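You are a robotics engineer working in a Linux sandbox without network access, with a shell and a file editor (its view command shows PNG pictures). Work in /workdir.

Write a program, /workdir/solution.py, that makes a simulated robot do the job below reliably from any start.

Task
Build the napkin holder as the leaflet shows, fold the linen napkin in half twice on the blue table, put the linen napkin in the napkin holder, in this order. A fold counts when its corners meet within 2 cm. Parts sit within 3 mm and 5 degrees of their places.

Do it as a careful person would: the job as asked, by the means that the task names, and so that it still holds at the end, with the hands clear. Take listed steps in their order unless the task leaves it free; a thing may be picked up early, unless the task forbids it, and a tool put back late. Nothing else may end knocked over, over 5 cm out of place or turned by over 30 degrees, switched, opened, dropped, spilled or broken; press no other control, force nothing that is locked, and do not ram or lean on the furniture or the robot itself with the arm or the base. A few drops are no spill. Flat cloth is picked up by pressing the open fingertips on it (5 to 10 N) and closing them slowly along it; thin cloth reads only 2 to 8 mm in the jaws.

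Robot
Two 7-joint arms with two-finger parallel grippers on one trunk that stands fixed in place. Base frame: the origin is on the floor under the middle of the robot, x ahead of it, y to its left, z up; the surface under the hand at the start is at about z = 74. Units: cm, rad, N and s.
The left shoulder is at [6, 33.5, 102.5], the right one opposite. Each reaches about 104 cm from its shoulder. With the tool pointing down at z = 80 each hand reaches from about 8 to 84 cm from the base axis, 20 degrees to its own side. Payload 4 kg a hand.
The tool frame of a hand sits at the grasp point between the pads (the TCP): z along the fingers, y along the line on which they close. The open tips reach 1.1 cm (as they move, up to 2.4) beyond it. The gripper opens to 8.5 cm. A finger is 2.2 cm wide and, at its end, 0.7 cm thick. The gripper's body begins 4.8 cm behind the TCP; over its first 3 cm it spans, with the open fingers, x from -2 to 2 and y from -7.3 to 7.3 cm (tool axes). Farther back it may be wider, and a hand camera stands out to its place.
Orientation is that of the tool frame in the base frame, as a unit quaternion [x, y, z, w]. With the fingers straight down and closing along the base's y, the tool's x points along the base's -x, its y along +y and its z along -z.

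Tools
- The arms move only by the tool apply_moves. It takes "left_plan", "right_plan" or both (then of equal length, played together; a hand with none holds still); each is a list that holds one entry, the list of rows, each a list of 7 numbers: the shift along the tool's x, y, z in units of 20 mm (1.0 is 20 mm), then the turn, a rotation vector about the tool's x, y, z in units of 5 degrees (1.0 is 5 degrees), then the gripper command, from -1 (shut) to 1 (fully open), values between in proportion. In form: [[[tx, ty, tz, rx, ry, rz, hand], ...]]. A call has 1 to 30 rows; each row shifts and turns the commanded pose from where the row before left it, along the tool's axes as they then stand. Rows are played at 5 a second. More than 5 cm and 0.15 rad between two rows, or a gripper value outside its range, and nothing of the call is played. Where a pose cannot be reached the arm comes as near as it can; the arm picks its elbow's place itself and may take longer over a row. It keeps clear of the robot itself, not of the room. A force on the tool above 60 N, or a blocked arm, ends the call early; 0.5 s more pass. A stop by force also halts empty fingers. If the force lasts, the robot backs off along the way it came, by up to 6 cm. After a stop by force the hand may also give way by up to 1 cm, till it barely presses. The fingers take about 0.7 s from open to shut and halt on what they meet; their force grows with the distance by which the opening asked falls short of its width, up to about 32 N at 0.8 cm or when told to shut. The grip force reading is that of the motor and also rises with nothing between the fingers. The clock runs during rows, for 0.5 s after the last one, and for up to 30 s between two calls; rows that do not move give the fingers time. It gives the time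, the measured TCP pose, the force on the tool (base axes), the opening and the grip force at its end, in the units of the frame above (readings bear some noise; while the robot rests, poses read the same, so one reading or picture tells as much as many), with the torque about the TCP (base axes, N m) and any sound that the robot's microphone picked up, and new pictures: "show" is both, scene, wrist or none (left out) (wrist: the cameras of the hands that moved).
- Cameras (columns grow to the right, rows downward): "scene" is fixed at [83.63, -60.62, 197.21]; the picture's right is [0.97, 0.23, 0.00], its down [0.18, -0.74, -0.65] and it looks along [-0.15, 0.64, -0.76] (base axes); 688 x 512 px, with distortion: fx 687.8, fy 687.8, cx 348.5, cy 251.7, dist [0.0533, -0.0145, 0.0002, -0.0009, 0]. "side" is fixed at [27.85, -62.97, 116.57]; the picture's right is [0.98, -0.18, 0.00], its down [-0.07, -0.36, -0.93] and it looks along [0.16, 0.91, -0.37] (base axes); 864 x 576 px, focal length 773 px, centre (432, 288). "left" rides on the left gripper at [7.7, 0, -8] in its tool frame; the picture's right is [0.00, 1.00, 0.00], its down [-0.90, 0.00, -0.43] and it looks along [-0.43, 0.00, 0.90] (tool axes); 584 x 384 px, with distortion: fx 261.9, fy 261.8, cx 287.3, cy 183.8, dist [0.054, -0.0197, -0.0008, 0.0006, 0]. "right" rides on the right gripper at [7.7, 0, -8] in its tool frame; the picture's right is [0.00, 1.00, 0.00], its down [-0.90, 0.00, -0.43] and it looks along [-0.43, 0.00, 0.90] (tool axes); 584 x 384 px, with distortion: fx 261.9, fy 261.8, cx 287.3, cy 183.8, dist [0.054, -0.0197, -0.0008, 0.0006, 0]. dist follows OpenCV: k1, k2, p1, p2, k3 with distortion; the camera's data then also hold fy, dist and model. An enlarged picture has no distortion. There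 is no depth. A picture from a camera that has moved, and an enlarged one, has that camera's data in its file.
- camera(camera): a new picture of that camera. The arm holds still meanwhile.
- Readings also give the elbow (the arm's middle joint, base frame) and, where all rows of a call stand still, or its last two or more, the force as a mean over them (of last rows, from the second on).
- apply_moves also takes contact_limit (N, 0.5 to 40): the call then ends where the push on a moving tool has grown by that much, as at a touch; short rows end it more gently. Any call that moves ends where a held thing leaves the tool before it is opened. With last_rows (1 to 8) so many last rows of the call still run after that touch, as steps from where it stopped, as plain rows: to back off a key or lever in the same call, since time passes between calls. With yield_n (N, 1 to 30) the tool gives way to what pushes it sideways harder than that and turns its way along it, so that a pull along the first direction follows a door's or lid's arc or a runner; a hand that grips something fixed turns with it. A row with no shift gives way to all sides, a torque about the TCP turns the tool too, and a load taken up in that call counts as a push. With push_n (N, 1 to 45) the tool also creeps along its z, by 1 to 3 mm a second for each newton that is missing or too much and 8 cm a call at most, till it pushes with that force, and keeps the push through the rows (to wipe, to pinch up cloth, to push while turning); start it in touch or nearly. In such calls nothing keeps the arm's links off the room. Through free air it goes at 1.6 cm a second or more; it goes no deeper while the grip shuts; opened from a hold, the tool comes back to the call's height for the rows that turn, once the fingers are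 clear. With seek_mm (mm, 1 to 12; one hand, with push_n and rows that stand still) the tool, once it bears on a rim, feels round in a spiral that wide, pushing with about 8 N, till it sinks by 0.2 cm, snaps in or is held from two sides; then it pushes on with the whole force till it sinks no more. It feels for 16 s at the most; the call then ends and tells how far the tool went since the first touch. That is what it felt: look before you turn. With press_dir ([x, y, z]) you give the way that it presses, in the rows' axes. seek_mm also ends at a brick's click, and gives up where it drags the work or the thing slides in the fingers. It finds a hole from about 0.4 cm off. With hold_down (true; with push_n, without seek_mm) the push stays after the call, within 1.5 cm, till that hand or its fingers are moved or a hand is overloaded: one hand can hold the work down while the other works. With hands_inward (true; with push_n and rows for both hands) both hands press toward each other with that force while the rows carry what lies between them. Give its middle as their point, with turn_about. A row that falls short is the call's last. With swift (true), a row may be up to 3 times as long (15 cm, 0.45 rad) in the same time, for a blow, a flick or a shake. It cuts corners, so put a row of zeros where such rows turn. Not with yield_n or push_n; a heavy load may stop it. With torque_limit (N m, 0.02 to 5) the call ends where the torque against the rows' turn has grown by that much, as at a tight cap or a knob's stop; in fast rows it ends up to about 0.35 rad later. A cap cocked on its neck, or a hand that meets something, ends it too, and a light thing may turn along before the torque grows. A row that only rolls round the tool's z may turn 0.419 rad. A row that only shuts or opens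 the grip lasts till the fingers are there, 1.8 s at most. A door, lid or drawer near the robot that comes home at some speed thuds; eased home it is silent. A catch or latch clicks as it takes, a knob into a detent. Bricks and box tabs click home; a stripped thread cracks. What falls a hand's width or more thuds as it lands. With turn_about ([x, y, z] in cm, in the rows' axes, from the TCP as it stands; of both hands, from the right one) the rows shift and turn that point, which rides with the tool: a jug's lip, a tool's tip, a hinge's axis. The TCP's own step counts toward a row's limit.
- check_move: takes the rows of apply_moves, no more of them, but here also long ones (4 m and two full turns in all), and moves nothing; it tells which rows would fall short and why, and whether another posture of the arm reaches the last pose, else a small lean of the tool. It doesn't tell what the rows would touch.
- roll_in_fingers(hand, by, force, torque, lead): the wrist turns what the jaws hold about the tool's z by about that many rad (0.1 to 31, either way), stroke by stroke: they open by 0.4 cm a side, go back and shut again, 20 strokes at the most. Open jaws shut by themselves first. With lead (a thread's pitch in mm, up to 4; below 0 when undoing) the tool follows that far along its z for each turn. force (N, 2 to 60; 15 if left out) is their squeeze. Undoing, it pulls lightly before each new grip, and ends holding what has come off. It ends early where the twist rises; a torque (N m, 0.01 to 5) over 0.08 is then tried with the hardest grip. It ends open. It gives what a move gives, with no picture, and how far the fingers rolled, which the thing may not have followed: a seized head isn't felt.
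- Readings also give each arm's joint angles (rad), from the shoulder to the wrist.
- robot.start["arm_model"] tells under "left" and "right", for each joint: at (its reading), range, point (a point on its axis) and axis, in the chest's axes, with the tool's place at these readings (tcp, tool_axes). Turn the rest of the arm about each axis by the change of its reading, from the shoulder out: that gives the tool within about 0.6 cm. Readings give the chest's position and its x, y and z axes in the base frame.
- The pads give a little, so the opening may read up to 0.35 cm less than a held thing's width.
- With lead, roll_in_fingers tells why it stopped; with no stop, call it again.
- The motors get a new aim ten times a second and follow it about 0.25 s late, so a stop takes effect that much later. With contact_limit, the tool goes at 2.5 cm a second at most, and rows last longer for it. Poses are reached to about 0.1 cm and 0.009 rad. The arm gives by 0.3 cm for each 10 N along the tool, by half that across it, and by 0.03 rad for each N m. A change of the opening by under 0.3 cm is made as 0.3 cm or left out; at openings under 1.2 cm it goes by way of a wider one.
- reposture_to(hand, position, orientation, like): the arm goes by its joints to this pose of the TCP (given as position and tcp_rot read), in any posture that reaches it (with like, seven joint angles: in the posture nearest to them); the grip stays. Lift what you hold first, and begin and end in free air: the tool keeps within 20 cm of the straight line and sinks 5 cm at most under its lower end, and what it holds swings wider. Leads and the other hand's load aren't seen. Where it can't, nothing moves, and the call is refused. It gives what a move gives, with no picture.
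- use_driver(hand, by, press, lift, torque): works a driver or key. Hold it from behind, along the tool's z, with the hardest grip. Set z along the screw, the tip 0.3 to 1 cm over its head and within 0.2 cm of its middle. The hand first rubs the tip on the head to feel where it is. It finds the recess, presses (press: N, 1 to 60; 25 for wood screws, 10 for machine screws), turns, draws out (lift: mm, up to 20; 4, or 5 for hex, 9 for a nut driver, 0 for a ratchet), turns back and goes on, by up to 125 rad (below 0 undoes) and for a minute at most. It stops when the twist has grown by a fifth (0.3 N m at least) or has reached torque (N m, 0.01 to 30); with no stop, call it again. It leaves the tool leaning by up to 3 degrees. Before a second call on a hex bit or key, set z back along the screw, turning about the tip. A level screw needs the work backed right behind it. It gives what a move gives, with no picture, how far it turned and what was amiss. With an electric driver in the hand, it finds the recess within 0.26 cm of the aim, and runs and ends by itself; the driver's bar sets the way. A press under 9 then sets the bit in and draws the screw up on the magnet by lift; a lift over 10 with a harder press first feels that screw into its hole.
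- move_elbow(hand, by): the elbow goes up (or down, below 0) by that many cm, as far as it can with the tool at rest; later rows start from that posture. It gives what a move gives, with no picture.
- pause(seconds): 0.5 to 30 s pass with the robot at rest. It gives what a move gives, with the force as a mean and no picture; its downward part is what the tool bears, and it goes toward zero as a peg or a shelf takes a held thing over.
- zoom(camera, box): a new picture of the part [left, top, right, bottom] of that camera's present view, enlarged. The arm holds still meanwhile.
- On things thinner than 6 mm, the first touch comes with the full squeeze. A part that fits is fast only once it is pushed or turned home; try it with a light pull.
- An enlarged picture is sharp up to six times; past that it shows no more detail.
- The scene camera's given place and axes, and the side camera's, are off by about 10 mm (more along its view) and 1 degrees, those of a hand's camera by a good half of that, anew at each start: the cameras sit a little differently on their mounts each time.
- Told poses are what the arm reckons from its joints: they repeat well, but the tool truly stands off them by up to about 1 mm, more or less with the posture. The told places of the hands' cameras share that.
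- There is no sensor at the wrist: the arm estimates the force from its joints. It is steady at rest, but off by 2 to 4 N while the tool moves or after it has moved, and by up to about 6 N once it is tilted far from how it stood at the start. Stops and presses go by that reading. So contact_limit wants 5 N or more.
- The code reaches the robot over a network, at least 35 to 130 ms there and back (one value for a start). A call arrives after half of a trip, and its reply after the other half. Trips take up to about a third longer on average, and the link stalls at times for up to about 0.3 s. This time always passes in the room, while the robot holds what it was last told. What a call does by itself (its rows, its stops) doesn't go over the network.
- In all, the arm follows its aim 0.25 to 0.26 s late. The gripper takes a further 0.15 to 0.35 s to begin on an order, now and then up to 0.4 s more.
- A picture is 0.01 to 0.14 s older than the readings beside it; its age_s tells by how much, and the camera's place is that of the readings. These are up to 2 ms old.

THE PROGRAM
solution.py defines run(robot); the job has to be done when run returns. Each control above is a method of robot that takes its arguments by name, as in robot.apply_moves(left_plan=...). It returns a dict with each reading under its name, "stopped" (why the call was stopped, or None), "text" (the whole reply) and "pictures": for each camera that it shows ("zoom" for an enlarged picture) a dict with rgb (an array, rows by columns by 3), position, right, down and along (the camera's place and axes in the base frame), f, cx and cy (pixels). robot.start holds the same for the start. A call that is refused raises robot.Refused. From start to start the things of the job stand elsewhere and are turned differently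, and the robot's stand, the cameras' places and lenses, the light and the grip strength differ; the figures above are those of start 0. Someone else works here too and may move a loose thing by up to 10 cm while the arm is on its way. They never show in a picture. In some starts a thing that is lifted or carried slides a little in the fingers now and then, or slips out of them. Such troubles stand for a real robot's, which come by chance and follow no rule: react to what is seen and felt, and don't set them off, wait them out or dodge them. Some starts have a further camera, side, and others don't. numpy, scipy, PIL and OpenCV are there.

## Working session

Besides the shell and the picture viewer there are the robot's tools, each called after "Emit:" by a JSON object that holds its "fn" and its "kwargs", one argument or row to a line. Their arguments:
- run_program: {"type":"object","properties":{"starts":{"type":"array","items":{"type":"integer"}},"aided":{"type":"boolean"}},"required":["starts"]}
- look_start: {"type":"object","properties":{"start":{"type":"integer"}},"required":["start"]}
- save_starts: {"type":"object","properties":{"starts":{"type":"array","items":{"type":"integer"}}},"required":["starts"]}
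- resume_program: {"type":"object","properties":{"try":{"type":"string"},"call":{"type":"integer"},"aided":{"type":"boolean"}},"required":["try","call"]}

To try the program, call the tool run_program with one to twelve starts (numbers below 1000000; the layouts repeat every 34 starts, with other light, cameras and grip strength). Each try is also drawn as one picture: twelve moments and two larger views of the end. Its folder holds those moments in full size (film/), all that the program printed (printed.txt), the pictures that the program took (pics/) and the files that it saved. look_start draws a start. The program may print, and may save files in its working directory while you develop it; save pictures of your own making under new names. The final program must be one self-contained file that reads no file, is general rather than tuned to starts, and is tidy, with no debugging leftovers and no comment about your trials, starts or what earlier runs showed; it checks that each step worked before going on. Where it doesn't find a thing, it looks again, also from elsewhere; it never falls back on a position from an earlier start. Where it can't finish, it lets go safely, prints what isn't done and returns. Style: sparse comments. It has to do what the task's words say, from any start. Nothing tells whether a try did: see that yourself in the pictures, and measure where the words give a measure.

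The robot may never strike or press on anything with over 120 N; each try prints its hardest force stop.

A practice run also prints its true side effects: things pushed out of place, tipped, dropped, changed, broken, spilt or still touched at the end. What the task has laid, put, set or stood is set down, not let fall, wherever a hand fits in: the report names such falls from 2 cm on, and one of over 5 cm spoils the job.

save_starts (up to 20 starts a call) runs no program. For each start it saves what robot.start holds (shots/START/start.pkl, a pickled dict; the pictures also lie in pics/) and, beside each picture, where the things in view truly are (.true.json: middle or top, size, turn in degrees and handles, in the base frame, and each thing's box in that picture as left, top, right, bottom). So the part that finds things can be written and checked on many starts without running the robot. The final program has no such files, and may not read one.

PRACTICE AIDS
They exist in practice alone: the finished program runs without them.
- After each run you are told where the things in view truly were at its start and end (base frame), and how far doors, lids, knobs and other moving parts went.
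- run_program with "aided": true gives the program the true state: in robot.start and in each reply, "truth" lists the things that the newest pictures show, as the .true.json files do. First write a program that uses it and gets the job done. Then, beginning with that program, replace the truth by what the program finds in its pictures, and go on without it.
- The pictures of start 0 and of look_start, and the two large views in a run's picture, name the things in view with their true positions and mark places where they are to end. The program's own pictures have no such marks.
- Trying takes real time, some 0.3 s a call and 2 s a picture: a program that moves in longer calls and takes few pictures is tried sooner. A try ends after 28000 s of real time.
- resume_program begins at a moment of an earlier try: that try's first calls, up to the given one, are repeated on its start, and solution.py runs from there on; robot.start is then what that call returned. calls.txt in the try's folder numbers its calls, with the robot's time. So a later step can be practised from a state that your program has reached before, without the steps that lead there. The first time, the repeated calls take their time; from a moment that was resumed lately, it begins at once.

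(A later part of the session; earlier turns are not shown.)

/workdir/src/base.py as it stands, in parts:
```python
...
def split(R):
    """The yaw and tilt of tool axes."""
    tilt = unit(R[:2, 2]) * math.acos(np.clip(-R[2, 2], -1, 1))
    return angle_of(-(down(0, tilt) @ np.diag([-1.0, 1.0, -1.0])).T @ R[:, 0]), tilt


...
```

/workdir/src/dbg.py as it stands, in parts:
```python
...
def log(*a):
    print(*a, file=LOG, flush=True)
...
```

Emit:
{"fn": "run_program", "kwargs": {
  "starts": [120,113,106,103,108,115,117,119,122,123,124,127],
  "aided": true
}}

```text
start 120: the program ran to its end; ended at 880 s after 448 calls; force stops 0; side effects: none; picture: runs/071_start120/film.png
truly, at the start (base frame, cm): napkin holder middle [53.0, 15.3, 74.9], turned -92.0 degrees; corner post middle [42.3, 44.7, 76.4], turned 61.0 degrees; corner post middle [37.9, 44.9, 76.4], turned -21.0 degrees; corner post middle [47.3, 66.9, 76.4], turned -150.0 degrees; corner post middle [45.6, 62.5, 76.4], turned 42.0 degrees; side slat middle [48.6, 47.9, 75.8], turned 92.0 degrees; side slat middle [57.8, 42.0, 75.8], turned 86.0 degrees; side slat middle [65.5, 47.6, 75.8], turned 87.0 degrees; linen napkin middle [53.3, 77.5, 76.1], its own corners [[55.1, 74.6, 74.6], [62.3, 72.7, 74.2], [61.0, 77.3, 77.8], [39.6, 84.4, 74.3]], 22% lying open; blue table top [68.5, 49.0, 74.0], turned 180.0 degrees; napkin holder top [53.0, 15.3, 75.8], turned -92.0 degrees
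truly, at the end (base frame, cm): napkin holder middle [53.0, 5.3, 74.9], turned -90.0 degrees; corner post middle [40.8, 17.5, 77.0], turned 90.0 degrees; corner post middle [40.9, -6.9, 77.0], turned 0.0 degrees; corner post middle [65.3, -6.8, 77.0], turned -90.0 degrees; corner post middle [65.1, 17.6, 77.0], turned 90.0 degrees; side slat middle [52.9, 17.5, 76.7], turned -180.0 degrees; side slat middle [53.1, -6.8, 76.7], turned 0.0 degrees; side slat middle [65.2, 5.4, 76.7], turned 91.0 degrees; linen napkin middle [66.1, 45.5, 74.9], its own corners [[71.7, 61.4, 74.1], [71.3, 57.7, 74.9], [63.1, 28.3, 76.3], [69.5, 29.6, 75.2]], 31% lying open; blue table top [68.5, 49.0, 74.0], turned 180.0 degrees; napkin holder top [53.0, 5.3, 75.8], turned -90.0 degrees; leaflet middle [87.7, 30.3, 87.3], turned -84.0 degrees
Starting over: the napkin was not carried as planned
Starting over: the first fold is not even
Stopped, because the napkin did not come to lie evenly folded in the holder. Not done: folding the napkin and putting it in.

start 113: the program ran to its end; ended at 572 s after 317 calls; force stops 0; side effects: none; picture: runs/071_start113/film.png
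truly, at the start (base frame, cm): napkin holder middle [54.1, 8.8, 74.9], turned -109.0 degrees; corner post middle [64.4, 29.9, 76.4], turned -43.0 degrees; corner post middle [52.3, 29.5, 76.4], turned -153.0 degrees; corner post middle [71.2, 39.2, 76.4], turned 159.0 degrees; corner post middle [51.0, 42.6, 76.4], turned 15.0 degrees; side slat middle [44.8, 44.3, 75.8], turned -104.0 degrees; side slat middle [61.4, 46.7, 75.8], turned 77.0 degrees; side slat middle [58.0, 62.2, 75.8], turned -2.0 degrees; linen napkin middle [54.7, 76.0, 76.0], its own corners [[56.5, 72.1, 74.1], [63.3, 69.0, 74.9], [61.3, 79.0, 76.3], [41.0, 79.4, 74.1]], 22% lying open; blue table top [68.5, 49.0, 74.0], turned 180.0 degrees; napkin holder top [54.1, 8.8, 75.8], turned -109.0 degrees
truly, at the end (base frame, cm): napkin holder middle [53.1, 5.1, 74.9], turned -94.0 degrees; corner post middle [40.0, -6.1, 77.0], turned -4.0 degrees; corner post middle [66.2, 16.4, 77.0], turned 176.0 degrees; corner post middle [64.3, -7.9, 77.0], turned 176.0 degrees; corner post middle [41.9, 18.2, 77.0], turned -4.0 degrees; side slat middle [65.2, 4.2, 76.7], turned -94.0 degrees; side slat middle [54.0, 17.3, 76.7], turned 176.0 degrees; side slat middle [52.2, -7.0, 76.7], turned -4.0 degrees; linen napkin middle [54.2, 6.8, 76.0], its own corners [[63.3, 14.3, 76.1], [63.3, 13.6, 76.1], [63.2, 14.0, 76.5], [63.7, 14.1, 75.9]], 26% lying open; blue table top [68.5, 49.0, 74.0], turned 180.0 degrees; napkin holder top [53.1, 5.1, 75.8], turned -94.0 degrees; leaflet middle [88.3, 41.3, 87.3], turned -80.0 degrees
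truly, parts that move: radio volume knob turns from 0 (shut) to 270 (open) degrees: 0 at the start, 0 to 0 on the way, 0 at the end; radio tuning knob turns from 0 (shut) to 270 (open) degrees: 0 at the start, 0 to 0 on the way, 0 at the end
The holder is built, and the napkin lies in it, folded twice.

start 106: the program ran to its end; ended at 726 s after 384 calls; force stops 0; side effects: none; picture: runs/071_start106/film.png
truly, at the start (base frame, cm): napkin holder middle [55.4, 9.1, 74.9], turned -14.0 degrees; corner post middle [51.7, 32.1, 76.4], turned -56.0 degrees; corner post middle [57.3, 29.2, 76.4], turned 165.0 degrees; corner post middle [47.1, 63.3, 76.4], turned -107.0 degrees; corner post middle [53.1, 50.6, 76.4], turned -171.0 degrees; side slat middle [38.0, 39.7, 75.8], turned -94.0 degrees; side slat middle [62.8, 43.7, 75.8], turned -99.0 degrees; side slat middle [69.1, 48.2, 75.8], turned -94.0 degrees; linen napkin middle [54.1, 79.6, 76.0], its own corners [[55.6, 76.8, 74.3], [61.8, 72.4, 74.5], [50.7, 73.5, 74.1], [42.0, 89.4, 74.2]], 25% lying open; blue table top [68.5, 49.0, 74.0], turned 180.0 degrees; napkin holder top [55.4, 9.1, 75.8], turned -14.0 degrees
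truly, at the end (base frame, cm): napkin holder middle [55.0, 5.4, 74.9], turned -2.0 degrees; corner post middle [67.6, 17.2, 77.0], turned -92.0 degrees; corner post middle [42.3, -6.3, 77.0], turned 178.0 degrees; corner post middle [66.7, -7.2, 77.0], turned -92.0 degrees; corner post middle [43.3, 18.1, 77.0], turned 178.0 degrees; side slat middle [42.8, 5.9, 76.7], turned -92.0 degrees; side slat middle [67.2, 5.0, 76.7], turned -92.0 degrees; side slat middle [55.4, 17.6, 76.7], turned -2.0 degrees; linen napkin middle [56.0, 6.6, 76.0], its own corners [[64.8, 13.7, 76.5], [65.3, 14.3, 75.9], [65.0, 14.3, 76.0], [64.8, 13.5, 76.1]], 26% lying open; blue table top [68.5, 49.0, 74.0], turned 180.0 degrees; napkin holder top [55.0, 5.4, 75.8], turned -2.0 degrees
truly, parts that move: radio volume knob turns from 0 (shut) to 270 (open) degrees: 0 at the start, 0 to 0 on the way, 0 at the end
The holder is built, and the napkin lies in it, folded twice.

start 103: the program ran to its end; ended at 940 s after 498 calls; force stops 0; side effects: none; picture: runs/071_start103/film.png
truly, at the start (base frame, cm): napkin holder middle [52.7, 14.7, 74.9], turned -83.0 degrees; corner post middle [71.6, 42.9, 76.4], turned -47.0 degrees; corner post middle [45.4, 62.6, 76.4], turned -75.0 degrees; corner post middle [49.8, 35.0, 76.4], turned -155.0 degrees; corner post middle [42.7, 48.8, 76.4], turned 73.0 degrees; side slat middle [51.8, 51.8, 75.8], turned -96.0 degrees; side slat middle [59.0, 46.3, 75.8], turned -75.0 degrees; side slat middle [66.7, 59.6, 75.8], turned -93.0 degrees; linen napkin middle [60.6, 77.9, 76.3], its own corners [[62.2, 74.8, 74.3], [63.0, 66.6, 74.1], [67.4, 72.1, 79.4], [46.5, 84.6, 74.1]], 24% lying open; blue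 table top [68.5, 49.0, 74.0], turned 180.0 degrees; napkin holder top [52.7, 14.7, 75.8], turned -83.0 degrees
truly, at the end (base frame, cm): napkin holder middle [52.6, 5.5, 74.9], turned -89.0 degrees; corner post middle [64.6, 17.9, 77.0], turned 1.0 degrees; corner post middle [40.6, -6.9, 77.0], turned -89.0 degrees; corner post middle [40.2, 17.5, 77.0], turned -179.0 degrees; corner post middle [65.0, -6.5, 77.0], turned 91.0 degrees; side slat middle [52.9, -6.7, 76.7], turned -179.0 degrees; side slat middle [64.8, 5.8, 76.7], turned -89.0 degrees; side slat middle [52.4, 17.7, 76.7], turned -179.0 degrees; linen napkin middle [48.3, 34.3, 74.1], its own corners [[65.9, 43.4, 74.1], [31.3, 42.4, 72.8], [31.7, 40.8, 71.1], [62.4, 40.1, 74.1]], 49% lying open; blue table top [68.5, 49.0, 74.0], turned 180.0 degrees; napkin holder top [52.6, 5.5, 75.8], turned -89.0 degrees; leaflet middle [87.5, 43.7, 87.3], turned -87.0 degrees
Starting over: the napkin was not carried as planned
Starting over: the napkin's end could not be taken
Stopped, because the napkin did not come to lie evenly folded in the holder. Not done: folding the napkin and putting it in.

start 108: the program ran to its end; ended at 879 s after 441 calls; force stops 0; side effects: none; picture: runs/071_start108/film.png
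truly, at the start (base frame, cm): napkin holder middle [51.8, 17.3, 74.9], turned -84.0 degrees; corner post middle [63.3, 48.8, 76.4], turned -51.0 degrees; corner post middle [42.3, 39.5, 76.4], turned 111.0 degrees; corner post middle [39.4, 52.4, 76.4], turned 115.0 degrees; corner post middle [50.8, 60.4, 76.4], turned -66.0 degrees; side slat middle [54.7, 50.3, 75.8], turned -89.0 degrees; side slat middle [58.9, 48.3, 75.8], turned -87.0 degrees; side slat middle [68.1, 51.6, 75.8], turned -89.0 degrees; linen napkin middle [55.4, 79.5, 76.3], its own corners [[56.3, 76.5, 74.6], [62.3, 73.0, 74.5], [63.5, 78.4, 77.0], [43.5, 88.2, 74.3]], 22% lying open; blue table top [68.5, 49.0, 74.0], turned -180.0 degrees; napkin holder top [51.8, 17.3, 75.8], turned -84.0 degrees; leaflet middle [84.9, 44.1, 87.3], turned -89.0 degrees
truly, at the end (base frame, cm): napkin holder middle [52.2, 4.8, 74.9], turned -90.0 degrees; corner post middle [64.3, 17.2, 77.0], turned -90.0 degrees; corner post middle [40.1, -7.4, 77.0], turned 91.0 degrees; corner post middle [64.6, -7.2, 77.0], turned 91.0 degrees; corner post middle [40.0, 17.0, 77.0], turned -90.0 degrees; side slat middle [52.4, -7.3, 76.7], turned -180.0 degrees; side slat middle [64.4, 5.0, 76.7], turned -89.0 degrees; side slat middle [52.2, 17.0, 76.7], turned -180.0 degrees; linen napkin middle [53.3, 5.4, 76.1], its own corners [[62.0, 13.8, 75.9], [61.7, 11.6, 77.0], [62.5, 12.2, 76.0], [61.9, 14.0, 76.0]], 27% lying open; blue table top [68.5, 49.0, 74.0], turned -180.0 degrees; napkin holder top [52.2, 4.8, 75.8], turned -90.0 degrees; leaflet middle [84.9, 44.1, 87.3], turned -89.0 degrees
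truly, parts that move: radio volume knob turns from 0 (shut) to 270 (open) degrees: 0 at the start, 0 to 0 on the way, 0 at the end
Starting over: the napkin was not carried as planned
The holder is built, and the napkin lies in it, folded twice.

start 115: the program ran to its end; ended at 897 s after 455 calls; force stops 0; side effects: none; picture: runs/071_start115/film.png
truly, at the start (base frame, cm): napkin holder middle [53.9, 18.4, 74.9], turned 4.0 degrees; corner post middle [48.6, 65.4, 76.4], turned -29.0 degrees; corner post middle [41.6, 49.1, 76.4], turned -176.0 degrees; corner post middle [44.8, 37.0, 76.4], turned -172.0 degrees; corner post middle [45.2, 54.5, 76.4], turned 30.0 degrees; side slat middle [51.6, 45.5, 75.8], turned -82.0 degrees; side slat middle [60.7, 45.5, 75.8], turned -105.0 degrees; side slat middle [66.4, 60.6, 75.8], turned 90.0 degrees; linen napkin middle [55.6, 78.3, 76.1], its own corners [[57.9, 75.5, 74.5], [64.0, 72.2, 75.1], [58.6, 79.4, 78.7], [41.8, 85.1, 74.3]], 25% lying open; blue table top [68.5, 49.0, 74.0], turned 180.0 degrees; napkin holder top [53.9, 18.4, 75.8], turned 4.0 degrees
truly, at the end (base frame, cm): napkin holder middle [53.6, 5.9, 74.9], turned 0.0 degrees; corner post middle [41.4, 18.0, 77.0], turned 0.0 degrees; corner post middle [65.9, -6.3, 77.0], turned -180.0 degrees; corner post middle [41.4, -6.4, 77.0], turned -180.0 degrees; corner post middle [65.7, 18.1, 77.0], turned 0.0 degrees; side slat middle [65.8, 6.0, 76.7], turned -90.0 degrees; side slat middle [53.6, 18.0, 76.7], turned -180.0 degrees; side slat middle [41.4, 5.9, 76.7], turned 90.0 degrees; linen napkin middle [54.8, 7.1, 76.0], its own corners [[63.9, 14.5, 76.8], [63.7, 14.6, 75.9], [63.7, 15.0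, 76.3], [64.1, 14.5, 76.3]], 26% lying open; blue table top [68.5, 49.0, 74.0], turned 180.0 degrees; napkin holder top [53.6, 5.9, 75.8], turned 0.0 degrees; leaflet middle [88.4, 44.1, 87.3], turned -99.0 degrees
truly, parts that move: radio volume knob turns from 0 (shut) to 270 (open) degrees: 0 at the start, 0 to 0 on the way, 0 at the end
Starting over: a pinch came up empty
The holder is built, and the napkin lies in it, folded twice.

start 117: the program ran to its end; ended at 658 s after 335 calls; force stops 0; side effects: none; picture: runs/071_start117/film.png
truly, at the start (base frame, cm): napkin holder middle [53.1, 14.8, 74.9], turned 139.0 degrees; corner post middle [39.2, 50.8, 76.4], turned -148.0 degrees; corner post middle [42.5, 45.4, 76.4], turned 177.0 degrees; corner post middle [41.2, 55.5, 76.4], turned -107.0 degrees; corner post middle [54.4, 60.3, 76.4], turned 107.0 degrees; side slat middle [54.8, 46.3, 75.8], turned 57.0 degrees; side slat middle [46.3, 65.1, 75.8], turned 177.0 degrees; side slat middle [65.7, 48.8, 75.8], turned 76.0 degrees; linen napkin middle [54.7, 76.0, 76.0], its own corners [[56.5, 72.1, 74.1], [63.3, 69.0, 74.9], [61.3, 79.0, 76.3], [41.0, 79.4, 74.1]], 22% lying open; blue table top [68.5, 49.0, 74.0], turned 180.0 degrees; napkin holder top [53.1, 14.8, 75.8], turned 139.0 degrees
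truly, at the end (base frame, cm): napkin holder middle [49.3, 7.2, 74.9], turned 173.0 degrees; corner post middle [38.7, 20.8, 77.0], turned -97.0 degrees; corner post middle [35.7, -3.4, 77.0], turned 173.0 degrees; corner post middle [63.0, 17.9, 77.0], turned -97.0 degrees; corner post middle [60.0, -6.4, 77.0], turned 83.0 degrees; side slat middle [37.2, 8.7, 76.7], turned 83.0 degrees; side slat middle [47.8, -4.9, 76.7], turned 173.0 degrees; side slat middle [61.4, 5.8, 76.7], turned 83.0 degrees; linen napkin middle [50.3, 7.7, 76.1], its own corners [[59.4, 15.1, 76.3], [60.0, 13.7, 76.3], [59.9, 14.2, 76.2], [60.0, 14.4, 76.1]], 26% lying open; blue table top [68.5, 49.0, 74.0], turned 180.0 degrees; napkin holder top [49.3, 7.2, 75.8], turned 173.0 degrees
The holder is built, and the napkin lies in it, folded twice.

start 119: the program ran to its end; ended at 855 s after 428 calls; force stops 0; side effects: none; picture: runs/071_start119/film.png
truly, at the start (base frame, cm): napkin holder middle [50.9, 13.4, 74.9], turned 78.0 degrees; corner post middle [42.0, 69.5, 76.4], turned -157.0 degrees; corner post middle [51.4, 36.4, 76.4], turned -43.0 degrees; corner post middle [37.6, 57.3, 76.4], turned -128.0 degrees; corner post middle [59.2, 42.9, 76.4], turned -42.0 degrees; side slat middle [46.9, 50.3, 75.8], turned 94.0 degrees; side slat middle [53.6, 53.1, 75.8], turned -98.0 degrees; side slat middle [63.9, 46.2, 75.8], turned 95.0 degrees; linen napkin middle [53.7, 85.9, 76.2], its own corners [[53.0, 82.6, 74.1], [58.9, 76.7, 74.8], [58.6, 76.3, 77.0], [44.0, 98.7, 74.2]], 22% lying open; blue table top [63.5, 54.0, 74.0], turned 180.0 degrees; napkin holder top [50.9, 13.4, 75.8], turned 78.0 degrees
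truly, at the end (base frame, cm): napkin holder middle [50.3, 11.1, 74.9], turned 87.0 degrees; corner post middle [37.5, -0.4, 77.0], turned 177.0 degrees; corner post middle [38.8, 23.9, 77.0], turned -3.0 degrees; corner post middle [63.1, 22.7, 77.0], turned -93.0 degrees; corner post middle [61.9, -1.7, 77.0], turned -3.0 degrees; side slat middle [51.0, 23.3, 76.7], turned 177.0 degrees; side slat middle [38.1, 11.7, 76.7], turned -93.0 degrees; side slat middle [49.7, -1.1, 76.7], turned 177.0 degrees; linen napkin middle [50.9, 11.5, 76.1], its own corners [[59.4, 20.1, 76.0], [59.5, 18.4, 76.5], [59.4, 18.6, 76.7], [60.2, 19.3, 75.9]], 27% lying open; blue table top [63.5, 54.0, 74.0], turned 180.0 degrees; napkin holder top [50.3, 11.1, 75.8], turned 87.0 degrees; leaflet middle [82.8, 51.5, 87.3], turned -96.0 degrees
truly, parts that move: radio volume knob turns from 0 (shut) to 270 (open) degrees: 0 at the start, 0 to 0 on the way, 0 at the end
The holder is built, and the napkin lies in it, folded twice.

start 122: the program ran to its end; ended at 567 s after 310 calls; force stops 0; side effects: none; picture: runs/071_start122/film.png
truly, at the start (base frame, cm): napkin holder middle [55.3, 9.0, 74.9], turned -81.0 degrees; corner post middle [39.3, 31.2, 76.4], turned 121.0 degrees; corner post middle [41.5, 37.0, 76.4], turned 162.0 degrees; corner post middle [44.7, 42.6, 76.4], turned -137.0 degrees; corner post middle [38.1, 51.0, 76.4], turned -76.0 degrees; side slat middle [69.9, 40.3, 75.8], turned -92.0 degrees; side slat middle [55.8, 43.8, 75.8], turned 66.0 degrees; side slat middle [63.2, 38.9, 75.8], turned -92.0 degrees; linen napkin middle [56.0, 71.8, 75.9], its own corners [[58.5, 69.6, 74.3], [65.7, 66.3, 74.6], [62.8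, 72.4, 78.8], [41.2, 76.6, 74.4]], 24% lying open; blue table top [68.5, 44.0, 74.0], turned 180.0 degrees; napkin holder top [55.3, 9.0, 75.8], turned -81.0 degrees
truly, at the end (base frame, cm): napkin holder middle [55.7, 2.1, 74.9], turned -89.0 degrees; corner post middle [43.7, -10.3, 77.0], turned 91.0 degrees; corner post middle [67.6, 14.6, 77.0], turned -179.0 degrees; corner post middle [68.2, -9.8, 77.0], turned -179.0 degrees; corner post middle [43.3, 14.1, 77.0], turned -89.0 degrees; side slat middle [55.5, 14.3, 76.7], turned -179.0 degrees; side slat middle [56.0, -10.0, 76.7], turned 1.0 degrees; side slat middle [67.9, 2.4, 76.7], turned -89.0 degrees; linen napkin middle [56.3, 3.2, 76.0], its own corners [[65.0, 11.4, 76.0], [65.1, 10.9, 76.0], [64.7, 11.1, 76.3], [64.4, 11.7, 75.9]], 25% lying open; blue table top [68.5, 44.0, 74.0], turned 180.0 degrees; napkin holder top [55.7, 2.1, 75.8], turned -89.0 degrees
truly, parts that move: radio volume knob turns from 0 (shut) to 270 (open) degrees: 0 at the start, 0 to 0 on the way, 0 at the end
The holder is built, and the napkin lies in it, folded twice.

start 123: the program ran to its end; ended at 910 s after 444 calls; force stops 0; side effects: none; picture: runs/071_start123/film.png
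truly, at the start (base frame, cm): napkin holder middle [55.7, 10.7, 74.9], turned 99.0 degrees; corner post middle [45.2, 43.9, 76.4], turned -48.0 degrees; corner post middle [50.3, 58.2, 76.4], turned -148.0 degrees; corner post middle [72.9, 32.6, 76.4], turned 36.0 degrees; corner post middle [39.3, 37.5, 76.4], turned -75.0 degrees; side slat middle [51.5, 43.0, 75.8], turned -89.0 degrees; side slat middle [59.3, 40.3, 75.8], turned 83.0 degrees; side slat middle [65.0, 39.8, 75.8], turned -92.0 degrees; linen napkin middle [56.5, 75.2, 76.0], its own corners [[59.0, 71.6, 74.1], [65.3, 69.0, 74.9], [61.9, 75.1, 78.5], [43.1, 82.1, 74.1]], 25% lying open; blue table top [68.5, 44.0, 74.0], turned 180.0 degrees; napkin holder top [55.7, 10.7, 75.8], turned 99.0 degrees
truly, at the end (base frame, cm): napkin holder middle [55.8, 2.1, 74.9], turned 91.0 degrees; corner post middle [43.5, 14.2, 77.0], turned -89.0 degrees; corner post middle [68.2, -9.9, 77.0], turned -179.0 degrees; corner post middle [43.8, -10.2, 77.0], turned 1.0 degrees; corner post middle [67.9, 14.5, 77.0], turned -89.0 degrees; side slat middle [43.6, 2.0, 76.7], turned -89.0 degrees; side slat middle [55.7, 14.3, 76.7], turned 1.0 degrees; side slat middle [56.0, -10.0, 76.7], turned -179.0 degrees; linen napkin middle [56.4, 3.1, 76.1], its own corners [[65.0, 11.3, 76.6], [65.0, 11.2, 75.9], [64.8, 11.0, 76.0], [65.2, 11.2, 76.1]], 25% lying open; blue table top [68.5, 44.0, 74.0], turned 180.0 degrees; napkin holder top [55.8, 2.1, 75.8], turned 91.0 degrees; leaflet middle [87.5, 38.7, 87.3], turned -93.0 degrees
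truly, parts that move: radio volume knob turns from 0 (shut) to 270 (open) degrees: 0 at the start, 0 to 0 on the way, 0 at the end
Starting over: the first fold is not even
The holder is built, and the napkin lies in it, folded twice.

start 124: the program ran to its end; ended at 756 s after 369 calls; force stops 0; side effects: none; picture: runs/071_start124/film.png
truly, at the start (base frame, cm): napkin holder middle [55.4, 14.1, 74.9], turned -84.0 degrees; corner post middle [38.0, 48.4, 76.4], turned 103.0 degrees; corner post middle [43.6, 40.4, 76.4], turned 150.0 degrees; corner post middle [51.5, 33.5, 76.4], turned 152.0 degrees; corner post middle [43.3, 60.0, 76.4], turned 92.0 degrees; side slat middle [52.2, 52.3, 75.8], turned -91.0 degrees; side slat middle [60.0, 46.7, 75.8], turned -90.0 degrees; side slat middle [68.6, 41.7, 75.8], turned 82.0 degrees; linen napkin middle [50.9, 81.2, 76.1], its own corners [[50.7, 79.9, 74.0], [55.1, 71.6, 74.7], [58.2, 77.1, 77.5], [39.9, 92.8, 74.1]], 23% lying open; blue table top [68.5, 49.0, 74.0], turned 180.0 degrees; napkin holder top [55.4, 14.1, 75.8], turned -84.0 degrees
truly, at the end (base frame, cm): napkin holder middle [55.6, 5.2, 74.9], turned -89.0 degrees; corner post middle [43.2, 17.2, 77.0], turned 91.0 degrees; corner post middle [68.0, -6.8, 77.0], turned 91.0 degrees; corner post middle [67.5, 17.6, 77.0], turned 91.0 degrees; corner post middle [43.5, -7.2, 77.0], turned 91.0 degrees; side slat middle [55.4, 17.4, 76.7], turned -179.0 degrees; side slat middle [67.8, 5.4, 76.7], turned -89.0 degrees; side slat middle [55.8, -7.0, 76.7], turned 1.0 degrees; linen napkin middle [56.5, 6.5, 76.0], its own corners [[64.8, 14.7, 76.5], [65.0, 15.1, 75.9], [65.1, 15.0, 75.9], [64.8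, 14.8, 76.3]], 26% lying open; blue table top [68.5, 49.0, 74.0], turned 180.0 degrees; napkin holder top [55.6, 5.2, 75.8], turned -89.0 degrees; leaflet middle [88.2, 45.5, 87.3], turned -96.0 degrees
truly, parts that move: radio volume knob turns from 0 (shut) to 270 (open) degrees: 0 at the start, 0 to 0 on the way, 0 at the end
The holder is built, and the napkin lies in it, folded twice.

start 127: the program ran to its end; ended at 581 s after 303 calls; force stops 0; side effects: none; picture: runs/071_start127/film.png
truly, at the start (base frame, cm): napkin holder middle [52.5, 7.8, 74.9], turned 92.0 degrees; corner post middle [69.0, 63.0, 76.4], turned 11.0 degrees; corner post middle [49.6, 50.2, 76.4], turned 30.0 degrees; corner post middle [49.1, 63.2, 76.4], turned -106.0 degrees; corner post middle [54.6, 54.0, 76.4], turned 4.0 degrees; side slat middle [47.1, 30.9, 75.8], turned 177.0 degrees; side slat middle [62.5, 39.7, 75.8], turned -92.0 degrees; side slat middle [69.3, 43.3, 75.8], turned 100.0 degrees; linen napkin middle [59.2, 75.6, 76.3], its own corners [[60.0, 72.8, 74.1], [66.2, 68.7, 74.1], [68.3, 74.2, 77.5], [45.7, 83.7, 74.1]], 23% lying open; blue table top [68.5, 49.0, 74.0], turned 180.0 degrees; napkin holder top [52.5, 7.8, 75.8], turned 92.0 degrees; leaflet middle [85.4, 42.6, 87.3], turned -92.0 degrees
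truly, at the end (base frame, cm): napkin holder middle [52.6, 5.3, 74.9], turned 91.0 degrees; corner post middle [65.1, -6.6, 77.0], turned 1.0 degrees; corner post middle [40.7, -7.1, 77.0], turned 1.0 degrees; corner post middle [40.2, 17.3, 77.0], turned -89.0 degrees; corner post middle [64.5, 17.8, 77.0], turned 1.0 degrees; side slat middle [52.4, 17.5, 76.7], turned -179.0 degrees; side slat middle [40.4, 5.1, 76.7], turned -89.0 degrees; side slat middle [52.9, -6.9, 76.7], turned -179.0 degrees; linen napkin middle [53.3, 6.0, 76.0], its own corners [[61.6, 14.2, 76.4], [61.6, 14.9, 75.9], [61.4, 15.0, 76.0], [61.6, 14.2, 76.1]], 26% lying open; blue table top [68.5, 49.0, 74.0], turned 180.0 degrees; napkin holder top [52.6, 5.3, 75.8], turned 91.0 degrees; leaflet middle [85.4, 42.6, 87.3], turned -92.0 degrees
truly, parts that move: radio volume knob turns from 0 (shut) to 270 (open) degrees: 0 at the start, 0 to 0 on the way, 0 at the end
The holder is built, and the napkin lies in it, folded twice.
```

```bash
cd /workdir; cat sc.py; python3 sc.py 071 108 119 117 113 106 122 | cut -c1-260
```

```text
import sys,re,glob
run=sys.argv[1]
for s in sys.argv[2:]:
    print('==',s)
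    for l in open(f'runs/{run}_start{s}/log.txt'):
        if not re.search(r"corner \[|took|bumped|not even|be taken|stowed|F2|60 N|in the holder",l) or 'TRUE' in l: continue
        l=re.sub(r'array\(|\)|np.float64\(','',l.strip()); l=re.sub(r' +',' ',l).replace('[ ','[').replace(' ]',']'); l=re.sub(r'tips.*K ','K ',l); l=re.sub(r' c\d+ ',' ',l); l=re.sub(r'area \S+ M ','',l); l=re.sub(r' hidden \d+','',l)
        if 'took' in l and ('99.' in l or '100.' in l or ' 3.' in l.split('K')[0]): continue
        print(l[:190])
== 108
[756s v66] corner [31.08 42.1] [66.58 41.5] 17.7 [3.27 3.57]
[774s v67] took w 0.2 0.2 K [[32.0,41.6,75.9],[31.2,41.3,75.8],[66.2,41.7,74.1],[66.6,41.5,75.5]] top 76.5
[781s v68] took w 0.2 0.2 K [[66.0,41.0,76.0],[67.4,40.9,76.0],[65.8,42.0,74.1],[66.2,42.1,74.6]] top 78.9
[798s v70] seen [59.35 32.56] a 0.05 size 17.83 19.07 notch [1.07 0.87 1.03 0.76] F2 max 2.1 x [0. 1.1 -0.9 -0.4] y [-0.2 -0.3 0.2 0.4] z [74.5 74.2 74.1 74.5] top 76.7
[820s v72] seen [48.4 32.59] a -0.00 size 18.60 18.89 notch [1.15 1.71 0.43 0.62] F2 max 2.6 x [0.3 0.3 -0.3 -0.4] y [0.6 1.3 -1.2 -0.7] z [74.1 74.1 74.1 74.5] top 76.5
[834s v73] seen [42.06 32.52] a 0.00 size 14.31 18.44 notch [0.1 1.42 0.08 0.5] F2 max 2.8 x [0.1 0.1 0.3 -0.5] y [0.6 1.3 -1.3 -0.7] z [73.6 73.5 72.4 73.5] top 76.5
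[834s v73] corner [30.55 41.26] [48.55 40.74] 17.86 [3.8 3.8]
[852s v74] took w 0.29 0.44 K [[32.3,41.4,76.2],[32.2,42.0,76.5],[31.5,39.1,75.4],[31.5,40.0,75.8]] top 76.7
[863s v76] took w 0.33 0.36 K [[59.3,12.1,80.1],[59.1,12.6,80.3],[60.7,10.6,78.3],[60.7,11.0,79.2]] top 80.3
[877s v77] stowed area 0.262 size 18.22 19.02 off [0.84 0.6] out 10.2 F2 max 2.6 x [-0.1 -0. -0.3 0.5] y [1.1 0.9 -1.3 -0.7] z [76. 75.9 77. 76.] top 77.6
== 119
[727s v73] corner [26.15 48.25] [61.65 48.55] 17.33 [3.41 3.26]
[746s v74] took w 0.2 0.2 K [[26.5,47.6,76.0],[26.8,47.9,76.0],[61.5,48.3,74.2],[61.1,48.4,74.2]] top 76.5
[752s v75] took w 0.2 0.24 K [[61.6,48.0,76.1],[61.5,48.1,76.3],[61.4,48.4,74.1],[61.1,48.6,74.1]] top 79.0
[769s v77] seen [54.25 39.57] a 0.05 size 18.49 18.78 notch [0.87 0.51 0.46 0.39] F2 max 1.4 x [0.4 0.6 -0.4 -0.7] y [-0. 0.1 -0.1 0.1] z [74.3 74.7 74.1 74.1] top 76.1
[793s v79] seen [43.6 38.96] a -0.02 size 18.91 19.04 notch [1.18 0.53 0.92 0.41] F2 max 1.4 x [0.1 -0. 0.2 -0.1] y [0.5 0.6 -0.4 -0.7] z [74.1 74.6 74.1 74.1] top 76.2
[808s v80] seen [37.31 39.05] a 0.00 size 14.40 18.90 notch [0.08 0.47 0.26 0.43] F2 max 1.8 x [-0.1 -0.3 0.2 0.1] y [0.5 0.6 -0.4 -0.7] z [73.8 74.3 73.2 73.1] top 76.1
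[808s v80] corner [25.77 48.3] [44.08 48.3] 18.3 [3.79 3.79]
[828s v81] took w 0.28 0.28 K [[27.5,47.9,76.2],[27.4,47.9,76.2],[27.4,46.9,75.7],[27.1,46.7,75.7]] top 76.9
[840s v83] took w 0.28 0.36 K [[57.9,18.2,79.6],[58.0,18.2,79.6],[58.4,17.5,78.6],[58.6,17.4,78.5]] top 80.0
[854s v84] stowed area 0.253 size 18.48 18.43 off [0.3 0.42] out 9.7 F2 max 1.8 x [-0.2 0.6 -0.2 -0.1] y [1. 0.2 -0.5 -0.7] z [76. 75.9 76.7 76.5] top 77.6
== 117
[532s v52] corner [31.15 47.43] [66.65 47.23] 17.55 [3.32 3.42]
[551s v53] took w 0.19 0.19 K [[32.2,47.1,75.9],[31.4,46.3,75.6],[66.2,47.6,74.1],[67.0,47.4,74.5]] top 76.7
[558s v54] took w 0.19 0.19 K [[65.9,46.6,76.0],[67.4,46.1,75.8],[66.0,47.7,74.1],[66.8,47.6,74.3]] top 78.7
[575s v56] seen [59.02 38.2] a 0.00 size 18.31 18.99 notch [1.28 0.72 0.92 0.47] F2 max 2.1 x [-0.1 0.8 -0.8 0.] y [-0.1 -0.7 0.6 0.4] z [74.4 74.1 74.1 74.3] top 76.3
[598s v58] seen [48.46 37.7] a -0.06 size 18.52 18.44 notch [1.58 0.38 0.64 0.58] F2 max 2.2 x [0.1 0.7 -0.5 -0.3] y [0. 0.9 -0.9 -0.1] z [74.4 74.1 74.1 74.4] top 76.3
[613s v59] seen [42.07 37.75] a 0.00 size 14.40 18.49 notch [0.36 0.06 0.66 0.05] F2 max 2.0 x [0.1 0.7 -0.3 -0.4] y [0. 0.8 -0.8 -0.1] z [73.8 73.7 73.1 73.6] top 75.8
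[613s v59] corner [30.89 46.65] [48.82 46.65] 17.85 [3.58 3.57]
[631s v60] took w 0.35 0.48 K [[32.2,45.8,75.9],[32.9,46.5,76.2],[31.5,45.1,75.6],[31.7,45.7,75.8]] top 77.0
[643s v62] took w 0.45 0.45 K [[58.1,13.2,79.4],[56.9,14.0,79.5],[58.8,12.3,78.7],[58.4,12.9,79.2]] top 79.7
[657s v63] stowed area 0.241 size 18.23 17.78 off [0.88 0.21] out 9.8 F2 max 1.5 x [0.2 -0.4 0.2 0.1] y [0. 0.7 -0.7 -0.2] z [76.1 76.3 76.3 76.2] top 77.2
== 113
[450s v53] corner [31.03 43.05] [66.53 43.05] 17.25 [3.44 3.44]
[469s v54] took w 0.21 0.21 K [[32.0,43.0,76.1],[32.3,42.9,76.0],[67.1,42.9,74.1],[66.5,43.3,74.3]] top 76.7
[476s v55] took w 0.21 0.21 K [[65.9,42.6,76.2],[66.1,42.5,76.2],[66.9,43.0,74.1],[66.4,43.4,74.2]] top 79.0
[492s v57] seen [58.48 34.03] a 0.04 size 18.35 18.76 notch [0.81 0.54 0.9 0.5] F2 max 0.6 x [0.1 -0.1 0.2 -0.3] y [0. 0. -0.2 0.2] z [74.2 74.5 74.1 74.2] top 75.6
[514s v59] seen [48.44 33.64] a -0.01 size 18.60 18.47 notch [0.98 0.36 0.86 0.41] F2 max 0.6 x [0.1 -0. 0.2 -0.2] y [0.2 -0.1 0.2 -0.2] z [74.2 74.5 74.1 74.2] top 75.6
[528s v60] seen [42.06 33.6] a -0.00 size 14.40 18.48 notch [0.05 0.37 0.1 0.53] F2 max 1.2 x [0. -0.3 0.4 -0.2] y [0.1 -0.1 0.2 -0.3] z [73.6 74. 73.1 73.5] top 75.4
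[528s v60] corner [30.85 42.53] [48.85 42.45] 17.77 [3.62 3.63]
[546s v61] took w 0.27 0.57 K [[32.5,42.7,76.4],[32.4,42.5,76.3],[32.6,42.6,76.2],[32.3,42.3,76.1]] top 76.4
[558s v63] took w 0.27 0.4 K [[60.9,12.2,80.2],[61.1,12.1,80.0],[61.3,11.8,80.1],[61.5,11.7,79.8]] top 80.2
[571s v64] stowed area 0.236 size 17.99 17.50 off [0.87 1.22] out 10.0 F2 max 0.8 x [-0.1 0.3 -0.2 -0.1] y [0.3 0.1 0. -0.4] z [76.1 75.9 76.5 76.1] top 77.1
== 106
[584s v67] corner [31.01 41.65] [66.49 42.85] 16.5 [3.37 2.81]
[597s v68] corner [30.82 41.73] [66.3 42.84] 16.71 [3.56 3.04]
[615s v69] took w 0.2 0.24 K [[32.0,41.5,76.1],[32.1,41.5,76.0],[66.7,42.5,74.1],[65.9,43.1,74.5]] top 76.5
[622s v70] took w 0.2 0.24 K [[65.4,42.5,76.4],[65.9,42.4,76.4],[66.5,42.6,74.1],[65.8,43.2,74.5]] top 78.5
[639s v72] seen [58.68 33.57] a 0.07 size 18.23 18.68 notch [0.8 0.49 1.05 0.36] F2 max 1.2 x [0.1 0.4 0.1 -0.6] y [0.1 -0.1 -0.4 0.2] z [74.1 74.6 74.1 74.1] top 76.6
[663s v74] seen [48.35 33.05] a -0.03 size 18.66 18.48 notch [1.1 1.08 0.67 0.3] F2 max 1.1 x [-0.1 0.1 0.4 -0.3] y [0.1 0.4 0. -0.6] z [74.1 74.5 74.1 74.1] top 76.5
[678s v75] seen [42.11 33.12] a 0.00 size 14.35 18.45 notch [0.23 1.21 0.21 0.42] F2 max 1.2 x [-0.2 -0.2 0.6 -0.3] y [0.1 0.4 0. -0.6] z [73.3 73.8 73. 73.3] top 76.5
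[678s v75] corner [30.68 41.85] [48.73 42.06] 17.7 [3.71 3.71]
[696s v76] took w 0.28 0.43 K [[32.1,42.0,76.2],[32.3,42.2,76.3],[32.5,41.6,76.0],[31.9,41.2,75.9]] top 76.6
[709s v78] took w 0.32 0.36 K [[62.7,12.4,80.2],[62.5,12.7,80.3],[62.8,12.1,79.8],[62.9,12.0,79.5]] top 80.3
[724s v79] stowed area 0.240 size 18.31 18.02 off [0.82 1.] out 10.2 F2 max 1.0 x [0. 0.3 -0.2 -0.2] y [0.4 0.4 -0.2 -0.4] z [76. 75.9 76.5 76.1] top 77.1
== 122
[437s v46] corner [30.8 39.3] [66.3 39.3] 18.0 [3.56 3.56]
[458s v47] took w 0.19 0.16 K [[31.7,39.0,76.0],[31.8,38.1,75.6],[66.5,38.8,74.1],[66.1,39.4,74.3]] top 76.0
[466s v48] took w 0.19 0.16 K [[65.7,39.0,76.4],[66.3,38.2,75.9],[66.4,39.0,74.1],[66.0,39.5,74.3]] top 77.5
[482s v50] seen [58.75 29.93] a 0.06 size 18.03 18.63 notch [1.01 0.53 1. 0.34] F2 max 1.6 x [-0.1 0.6 -0.1 -0.4] y [0.3 -0.7 0. 0.4] z [74.2 74.8 74.1 74.1] top 76.0
[506s v52] seen [48.52 29.46] a -0.01 size 18.61 18.42 notch [1.01 0.92 0.65 0.46] F2 max 1.6 x [-0.4 0.8 0.1 -0.4] y [-0.1 0.5 -0.1 -0.4] z [74.2 74.7 74.1 74.1] top 76.0
[521s v53] seen [42.03 29.6] a 0.00 size 14.25 18.30 notch [0.14 0.87 0.11 0.4] F2 max 1.8 x [-0.3 0.4 0.2 -0.4] y [0. 0.5 -0.2 -0.4] z [73.4 74.5 73. 73.2] top 76.0
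[521s v53] corner [30.39 38.55] [48.41 38.46] 18.0 [3.96 3.96]
[539s v54] took w 0.29 0.48 K [[31.8,37.9,76.0],[33.0,38.4,76.2],[31.9,37.6,75.8],[31.7,37.5,75.8]] top 76.8
[551s v56] took w 0.29 0.45 K [[63.1,9.4,79.8],[62.1,10.1,79.6],[63.4,8.9,79.4],[63.7,8.8,79.3]] top 79.8
[565s v57] stowed area 0.253 size 18.14 18.40 off [0.52 0.8] out 10.2 F2 max 1.1 x [0.2 -0.4 -0.1 0.3] y [0.1 0.4 -0.2 -0.4] z [76. 75.9 76.3 76.] top 77.1
```

```bash
cd /workdir; cat > t33.py <<'EOF'
import sys,re,glob,numpy as np
np.set_printoptions(precision=2,suppress=True,linewidth=200)
for d in sorted(sum((glob.glob(f'runs/{r}_*') for r in sys.argv[1:]),[])):
    L=[l for l in open(d+'/log.txt') if '] ' in l and 'TEXT' not in l]
    for i,l in enumerate(L):
        if 'seen' in l and 'F2' in l and 'took' in L[i-1]:
            g=lambda l:(np.array(re.search(r' x \[(.*?)\]',l)[1].split(),float),np.array(re.search(r' y \[(.*?)\]',l)[1].split(),float),float(re.search(r'max (\S+)',l)[1]))
            x,y,m=g(l)
            ks=[np.array(eval(re.search(r'K (\S+)',k)[1])) for k in L[i-4:i] if 'took' in k and re.search(r'K \[',k)]
            lean=[k.split()[-1] for k in L[i-5:i] if ' lean ' in k]
            c=[k for k in L[:i] if ' corner ' in k][-1]
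            far=np.array(re.findall(r'\[([^\[\]]*)\]',c)[2].split(),float)
            k0,k1=ks[-3],ks[-2]
            fin=[k for k in L[i:] if 'stowed' in k and 'F2' in k]
            print(d[5:],lean,'max',m,'fin',g(fin[0])[2] if fin else None,'up-low',np.array([x[:2].mean()-x[2:].mean(),y[:2].mean()-y[2:].mean()]),'aimerr',far-k0[2:,:2].mean(0),'held-far',k1[:2,:2].mean(0)-far,'lowmove',(k1-k0)[2:,:2].mean(0),'pair',(k0[1]-k0[0])[:2],(k1[1]-k1[0])[:2],np.array([x[1]-x[0],y[1]-y[0]]),'low',np.array([x[3]-x[2],y[3]-y[2]]))
EOF
python3 t33.py 065 071
```

```text
065_start106 [] max 1.4 fin 1.8 up-low [ 0.35 -0.45] aimerr [-0.02 -0.19] held-far [-0.38 -0.26] lowmove [-0.1   0.55] pair [-0.3 -0.1] [ 0.9 -0.1] [ 1.2 -0.2] low [ 0.1 -0.3]
065_start109 [] max 1.4 fin 0.8 up-low [-0.55  0.15] aimerr [-0.47  0.1 ] held-far [-1.33 -0.35] lowmove [-0.1   0.45] pair [-1.  -0.2] [1.5 0. ] [ 0.8 -0.2] low [0.7 0.1]
065_start111 [] max 1.3 fin 1.4 up-low [0.25 0.4 ] aimerr [-0.13 -0.39] held-far [-0.47 -0.86] lowmove [-0.3  0.6] pair [-0.9 -0.9] [ 1.6 -0.6] [ 0.9 -0.8] low [0. 0.]
065_start113 [] max 1.5 fin 1.8 up-low [ 0.6 -0.8] aimerr [-0.14  0.  ] held-far [-0.51 -0.65] lowmove [-0.45  1.  ] pair [-0.8  0. ] [1.4 0.1] [0.6 0.2] low [0.8 0.4]
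065_start116 [] max 1.8 fin 1.3 up-low [ 0.25 -0.2 ] aimerr [-0.16 -0.12] held-far [-0.34 -0.33] lowmove [-0.05  0.2 ] pair [-0.3 -0.2] [ 0.8 -0.3] [ 0.6 -0.4] low [0.1 0.4]
065_start120 [] max 1.9 fin 2.6 up-low [-1.05 -0.4 ] aimerr [-0.4  -0.17] held-far [-1.05 -0.28] lowmove [0.4  0.55] pair [-0.3 -0.2] [ 0.8 -0.3] [ 1.  -0.3] low [ 0.3 -0.3]
065_start129 [] max 1.0 fin 0.6 up-low [ 0.25 -0.15] aimerr [-0.2  -0.02] held-far [-0.15 -0.68] lowmove [-0.05  0.  ] pair [ 0.1 -0.8] [ 0.6 -0.8] [ 0.1 -0.6] low [-0.6  0.3]
065_start133 [] max 1.6 fin 0.8 up-low [ 0.35 -0.45] aimerr [ 0.01 -0.13] held-far [-0.31 -0.67] lowmove [-0.15  0.1 ] pair [ 0.1 -0.7] [ 0.5 -0.7] [-0.3 -0.7] low [-0.6  0.4]
065_start141 [] max 0.9 fin 0.6 up-low [0.45 0.  ] aimerr [ 0.05 -0.29] held-far [-0.15 -0.26] lowmove [-0.1  0.1] pair [-0.2 -0.5] [ 0.9 -0.5] [ 0.6 -0.4] low [-0.1  0.4]
065_start146 [] max 1.4 fin 0.8 up-low [-0.2  0.1] aimerr [-0.11 -0.31] held-far [-0.49 -0.24] lowmove [0.3  0.05] pair [-1.1 -0.2] [ 1.7 -0.1] [ 1.3 -0.3] low [ 0.5 -0.1]
071_start106 ['0.4'] max 1.2 fin 1.0 up-low [0.5 0.1] aimerr [-0.    0.04] held-far [-0.65 -0.39] lowmove [-0.15  0.1 ] pair [0.1 0. ] [ 0.5 -0.1] [ 0.3 -0.2] low [-0.7  0.6]
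071_start108 ['0.2'] max 2.1 fin 2.6 up-low [ 1.2  -0.55] aimerr [ 0.18 -0.1 ] held-far [ 0.12 -0.55] lowmove [-0.4   0.45] pair [-0.8 -0.3] [ 1.4 -0.1] [ 1.1 -0.1] low [0.5 0.2]
071_start113 ['0.5'] max 0.6 fin 0.8 up-low [0.05 0.  ] aimerr [-0.27 -0.05] held-far [-0.53 -0.5 ] lowmove [-0.15  0.1 ] pair [ 0.3 -0.1] [ 0.2 -0.1] [-0.2  0. ] low [-0.5  0.4]
071_start115 ['0.2'] max 2.0 fin 0.9 up-low [ 0.15 -0.65] aimerr [-0.05 -0.24] held-far [-0.85 -0.71] lowmove [-0.35  0.15] pair [-0.4 -0.4] [ 1.1 -0.4] [-0.1 -0.5] low [0.2 0.4]
071_start117 ['0.6'] max 2.1 fin 1.5 up-low [ 0.75 -0.9 ] aimerr [ 0.05 -0.27] held-far [ 0.   -0.88] lowmove [-0.2   0.15] pair [-0.8 -0.8] [ 1.5 -0.5] [ 0.9 -0.6] low [ 0.8 -0.2]
071_start119 ['0.4'] max 1.4 fin 1.8 up-low [1.05 0.05] aimerr [0.35 0.2 ] held-far [-0.1 -0.5] lowmove [-0.05  0.15] pair [0.3 0.3] [-0.1  0.1] [0.2 0.1] low [-0.3  0.2]
071_start122 ['0.2'] max 1.6 fin 1.1 up-low [ 0.5 -0.4] aimerr [0.  0.2] held-far [-0.3 -0.7] lowmove [-0.1   0.15] pair [ 0.1 -0.9] [ 0.6 -0.8] [ 0.7 -1. ] low [-0.3  0.4]
071_start123 ['0.3'] max 1.7 fin 0.7 up-low [-0.5 -0.2] aimerr [-0.35  0.03] held-far [-1.3  -0.58] lowmove [-0.3  0.2] pair [-0.7  0.3] [1.3 0.4] [1.1 0. ] low [-0.1  0.4]
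071_start124 ['0.2'] max 0.9 fin 0.7 up-low [0.25 0.  ] aimerr [ 0.04 -0.25] held-far [-0.64 -0.4 ] lowmove [-0.2  0.1] pair [-0.5 -0.8] [ 1.2 -0.7] [ 0.7 -0.6] low [0.  0.4]Traceback (most recent call last):
  File "/workdir/t33.py", line 13, in <module>
    k0,k1=ks[-3],ks[-2]
          ~~^^^^
IndexError: list index out of range
```

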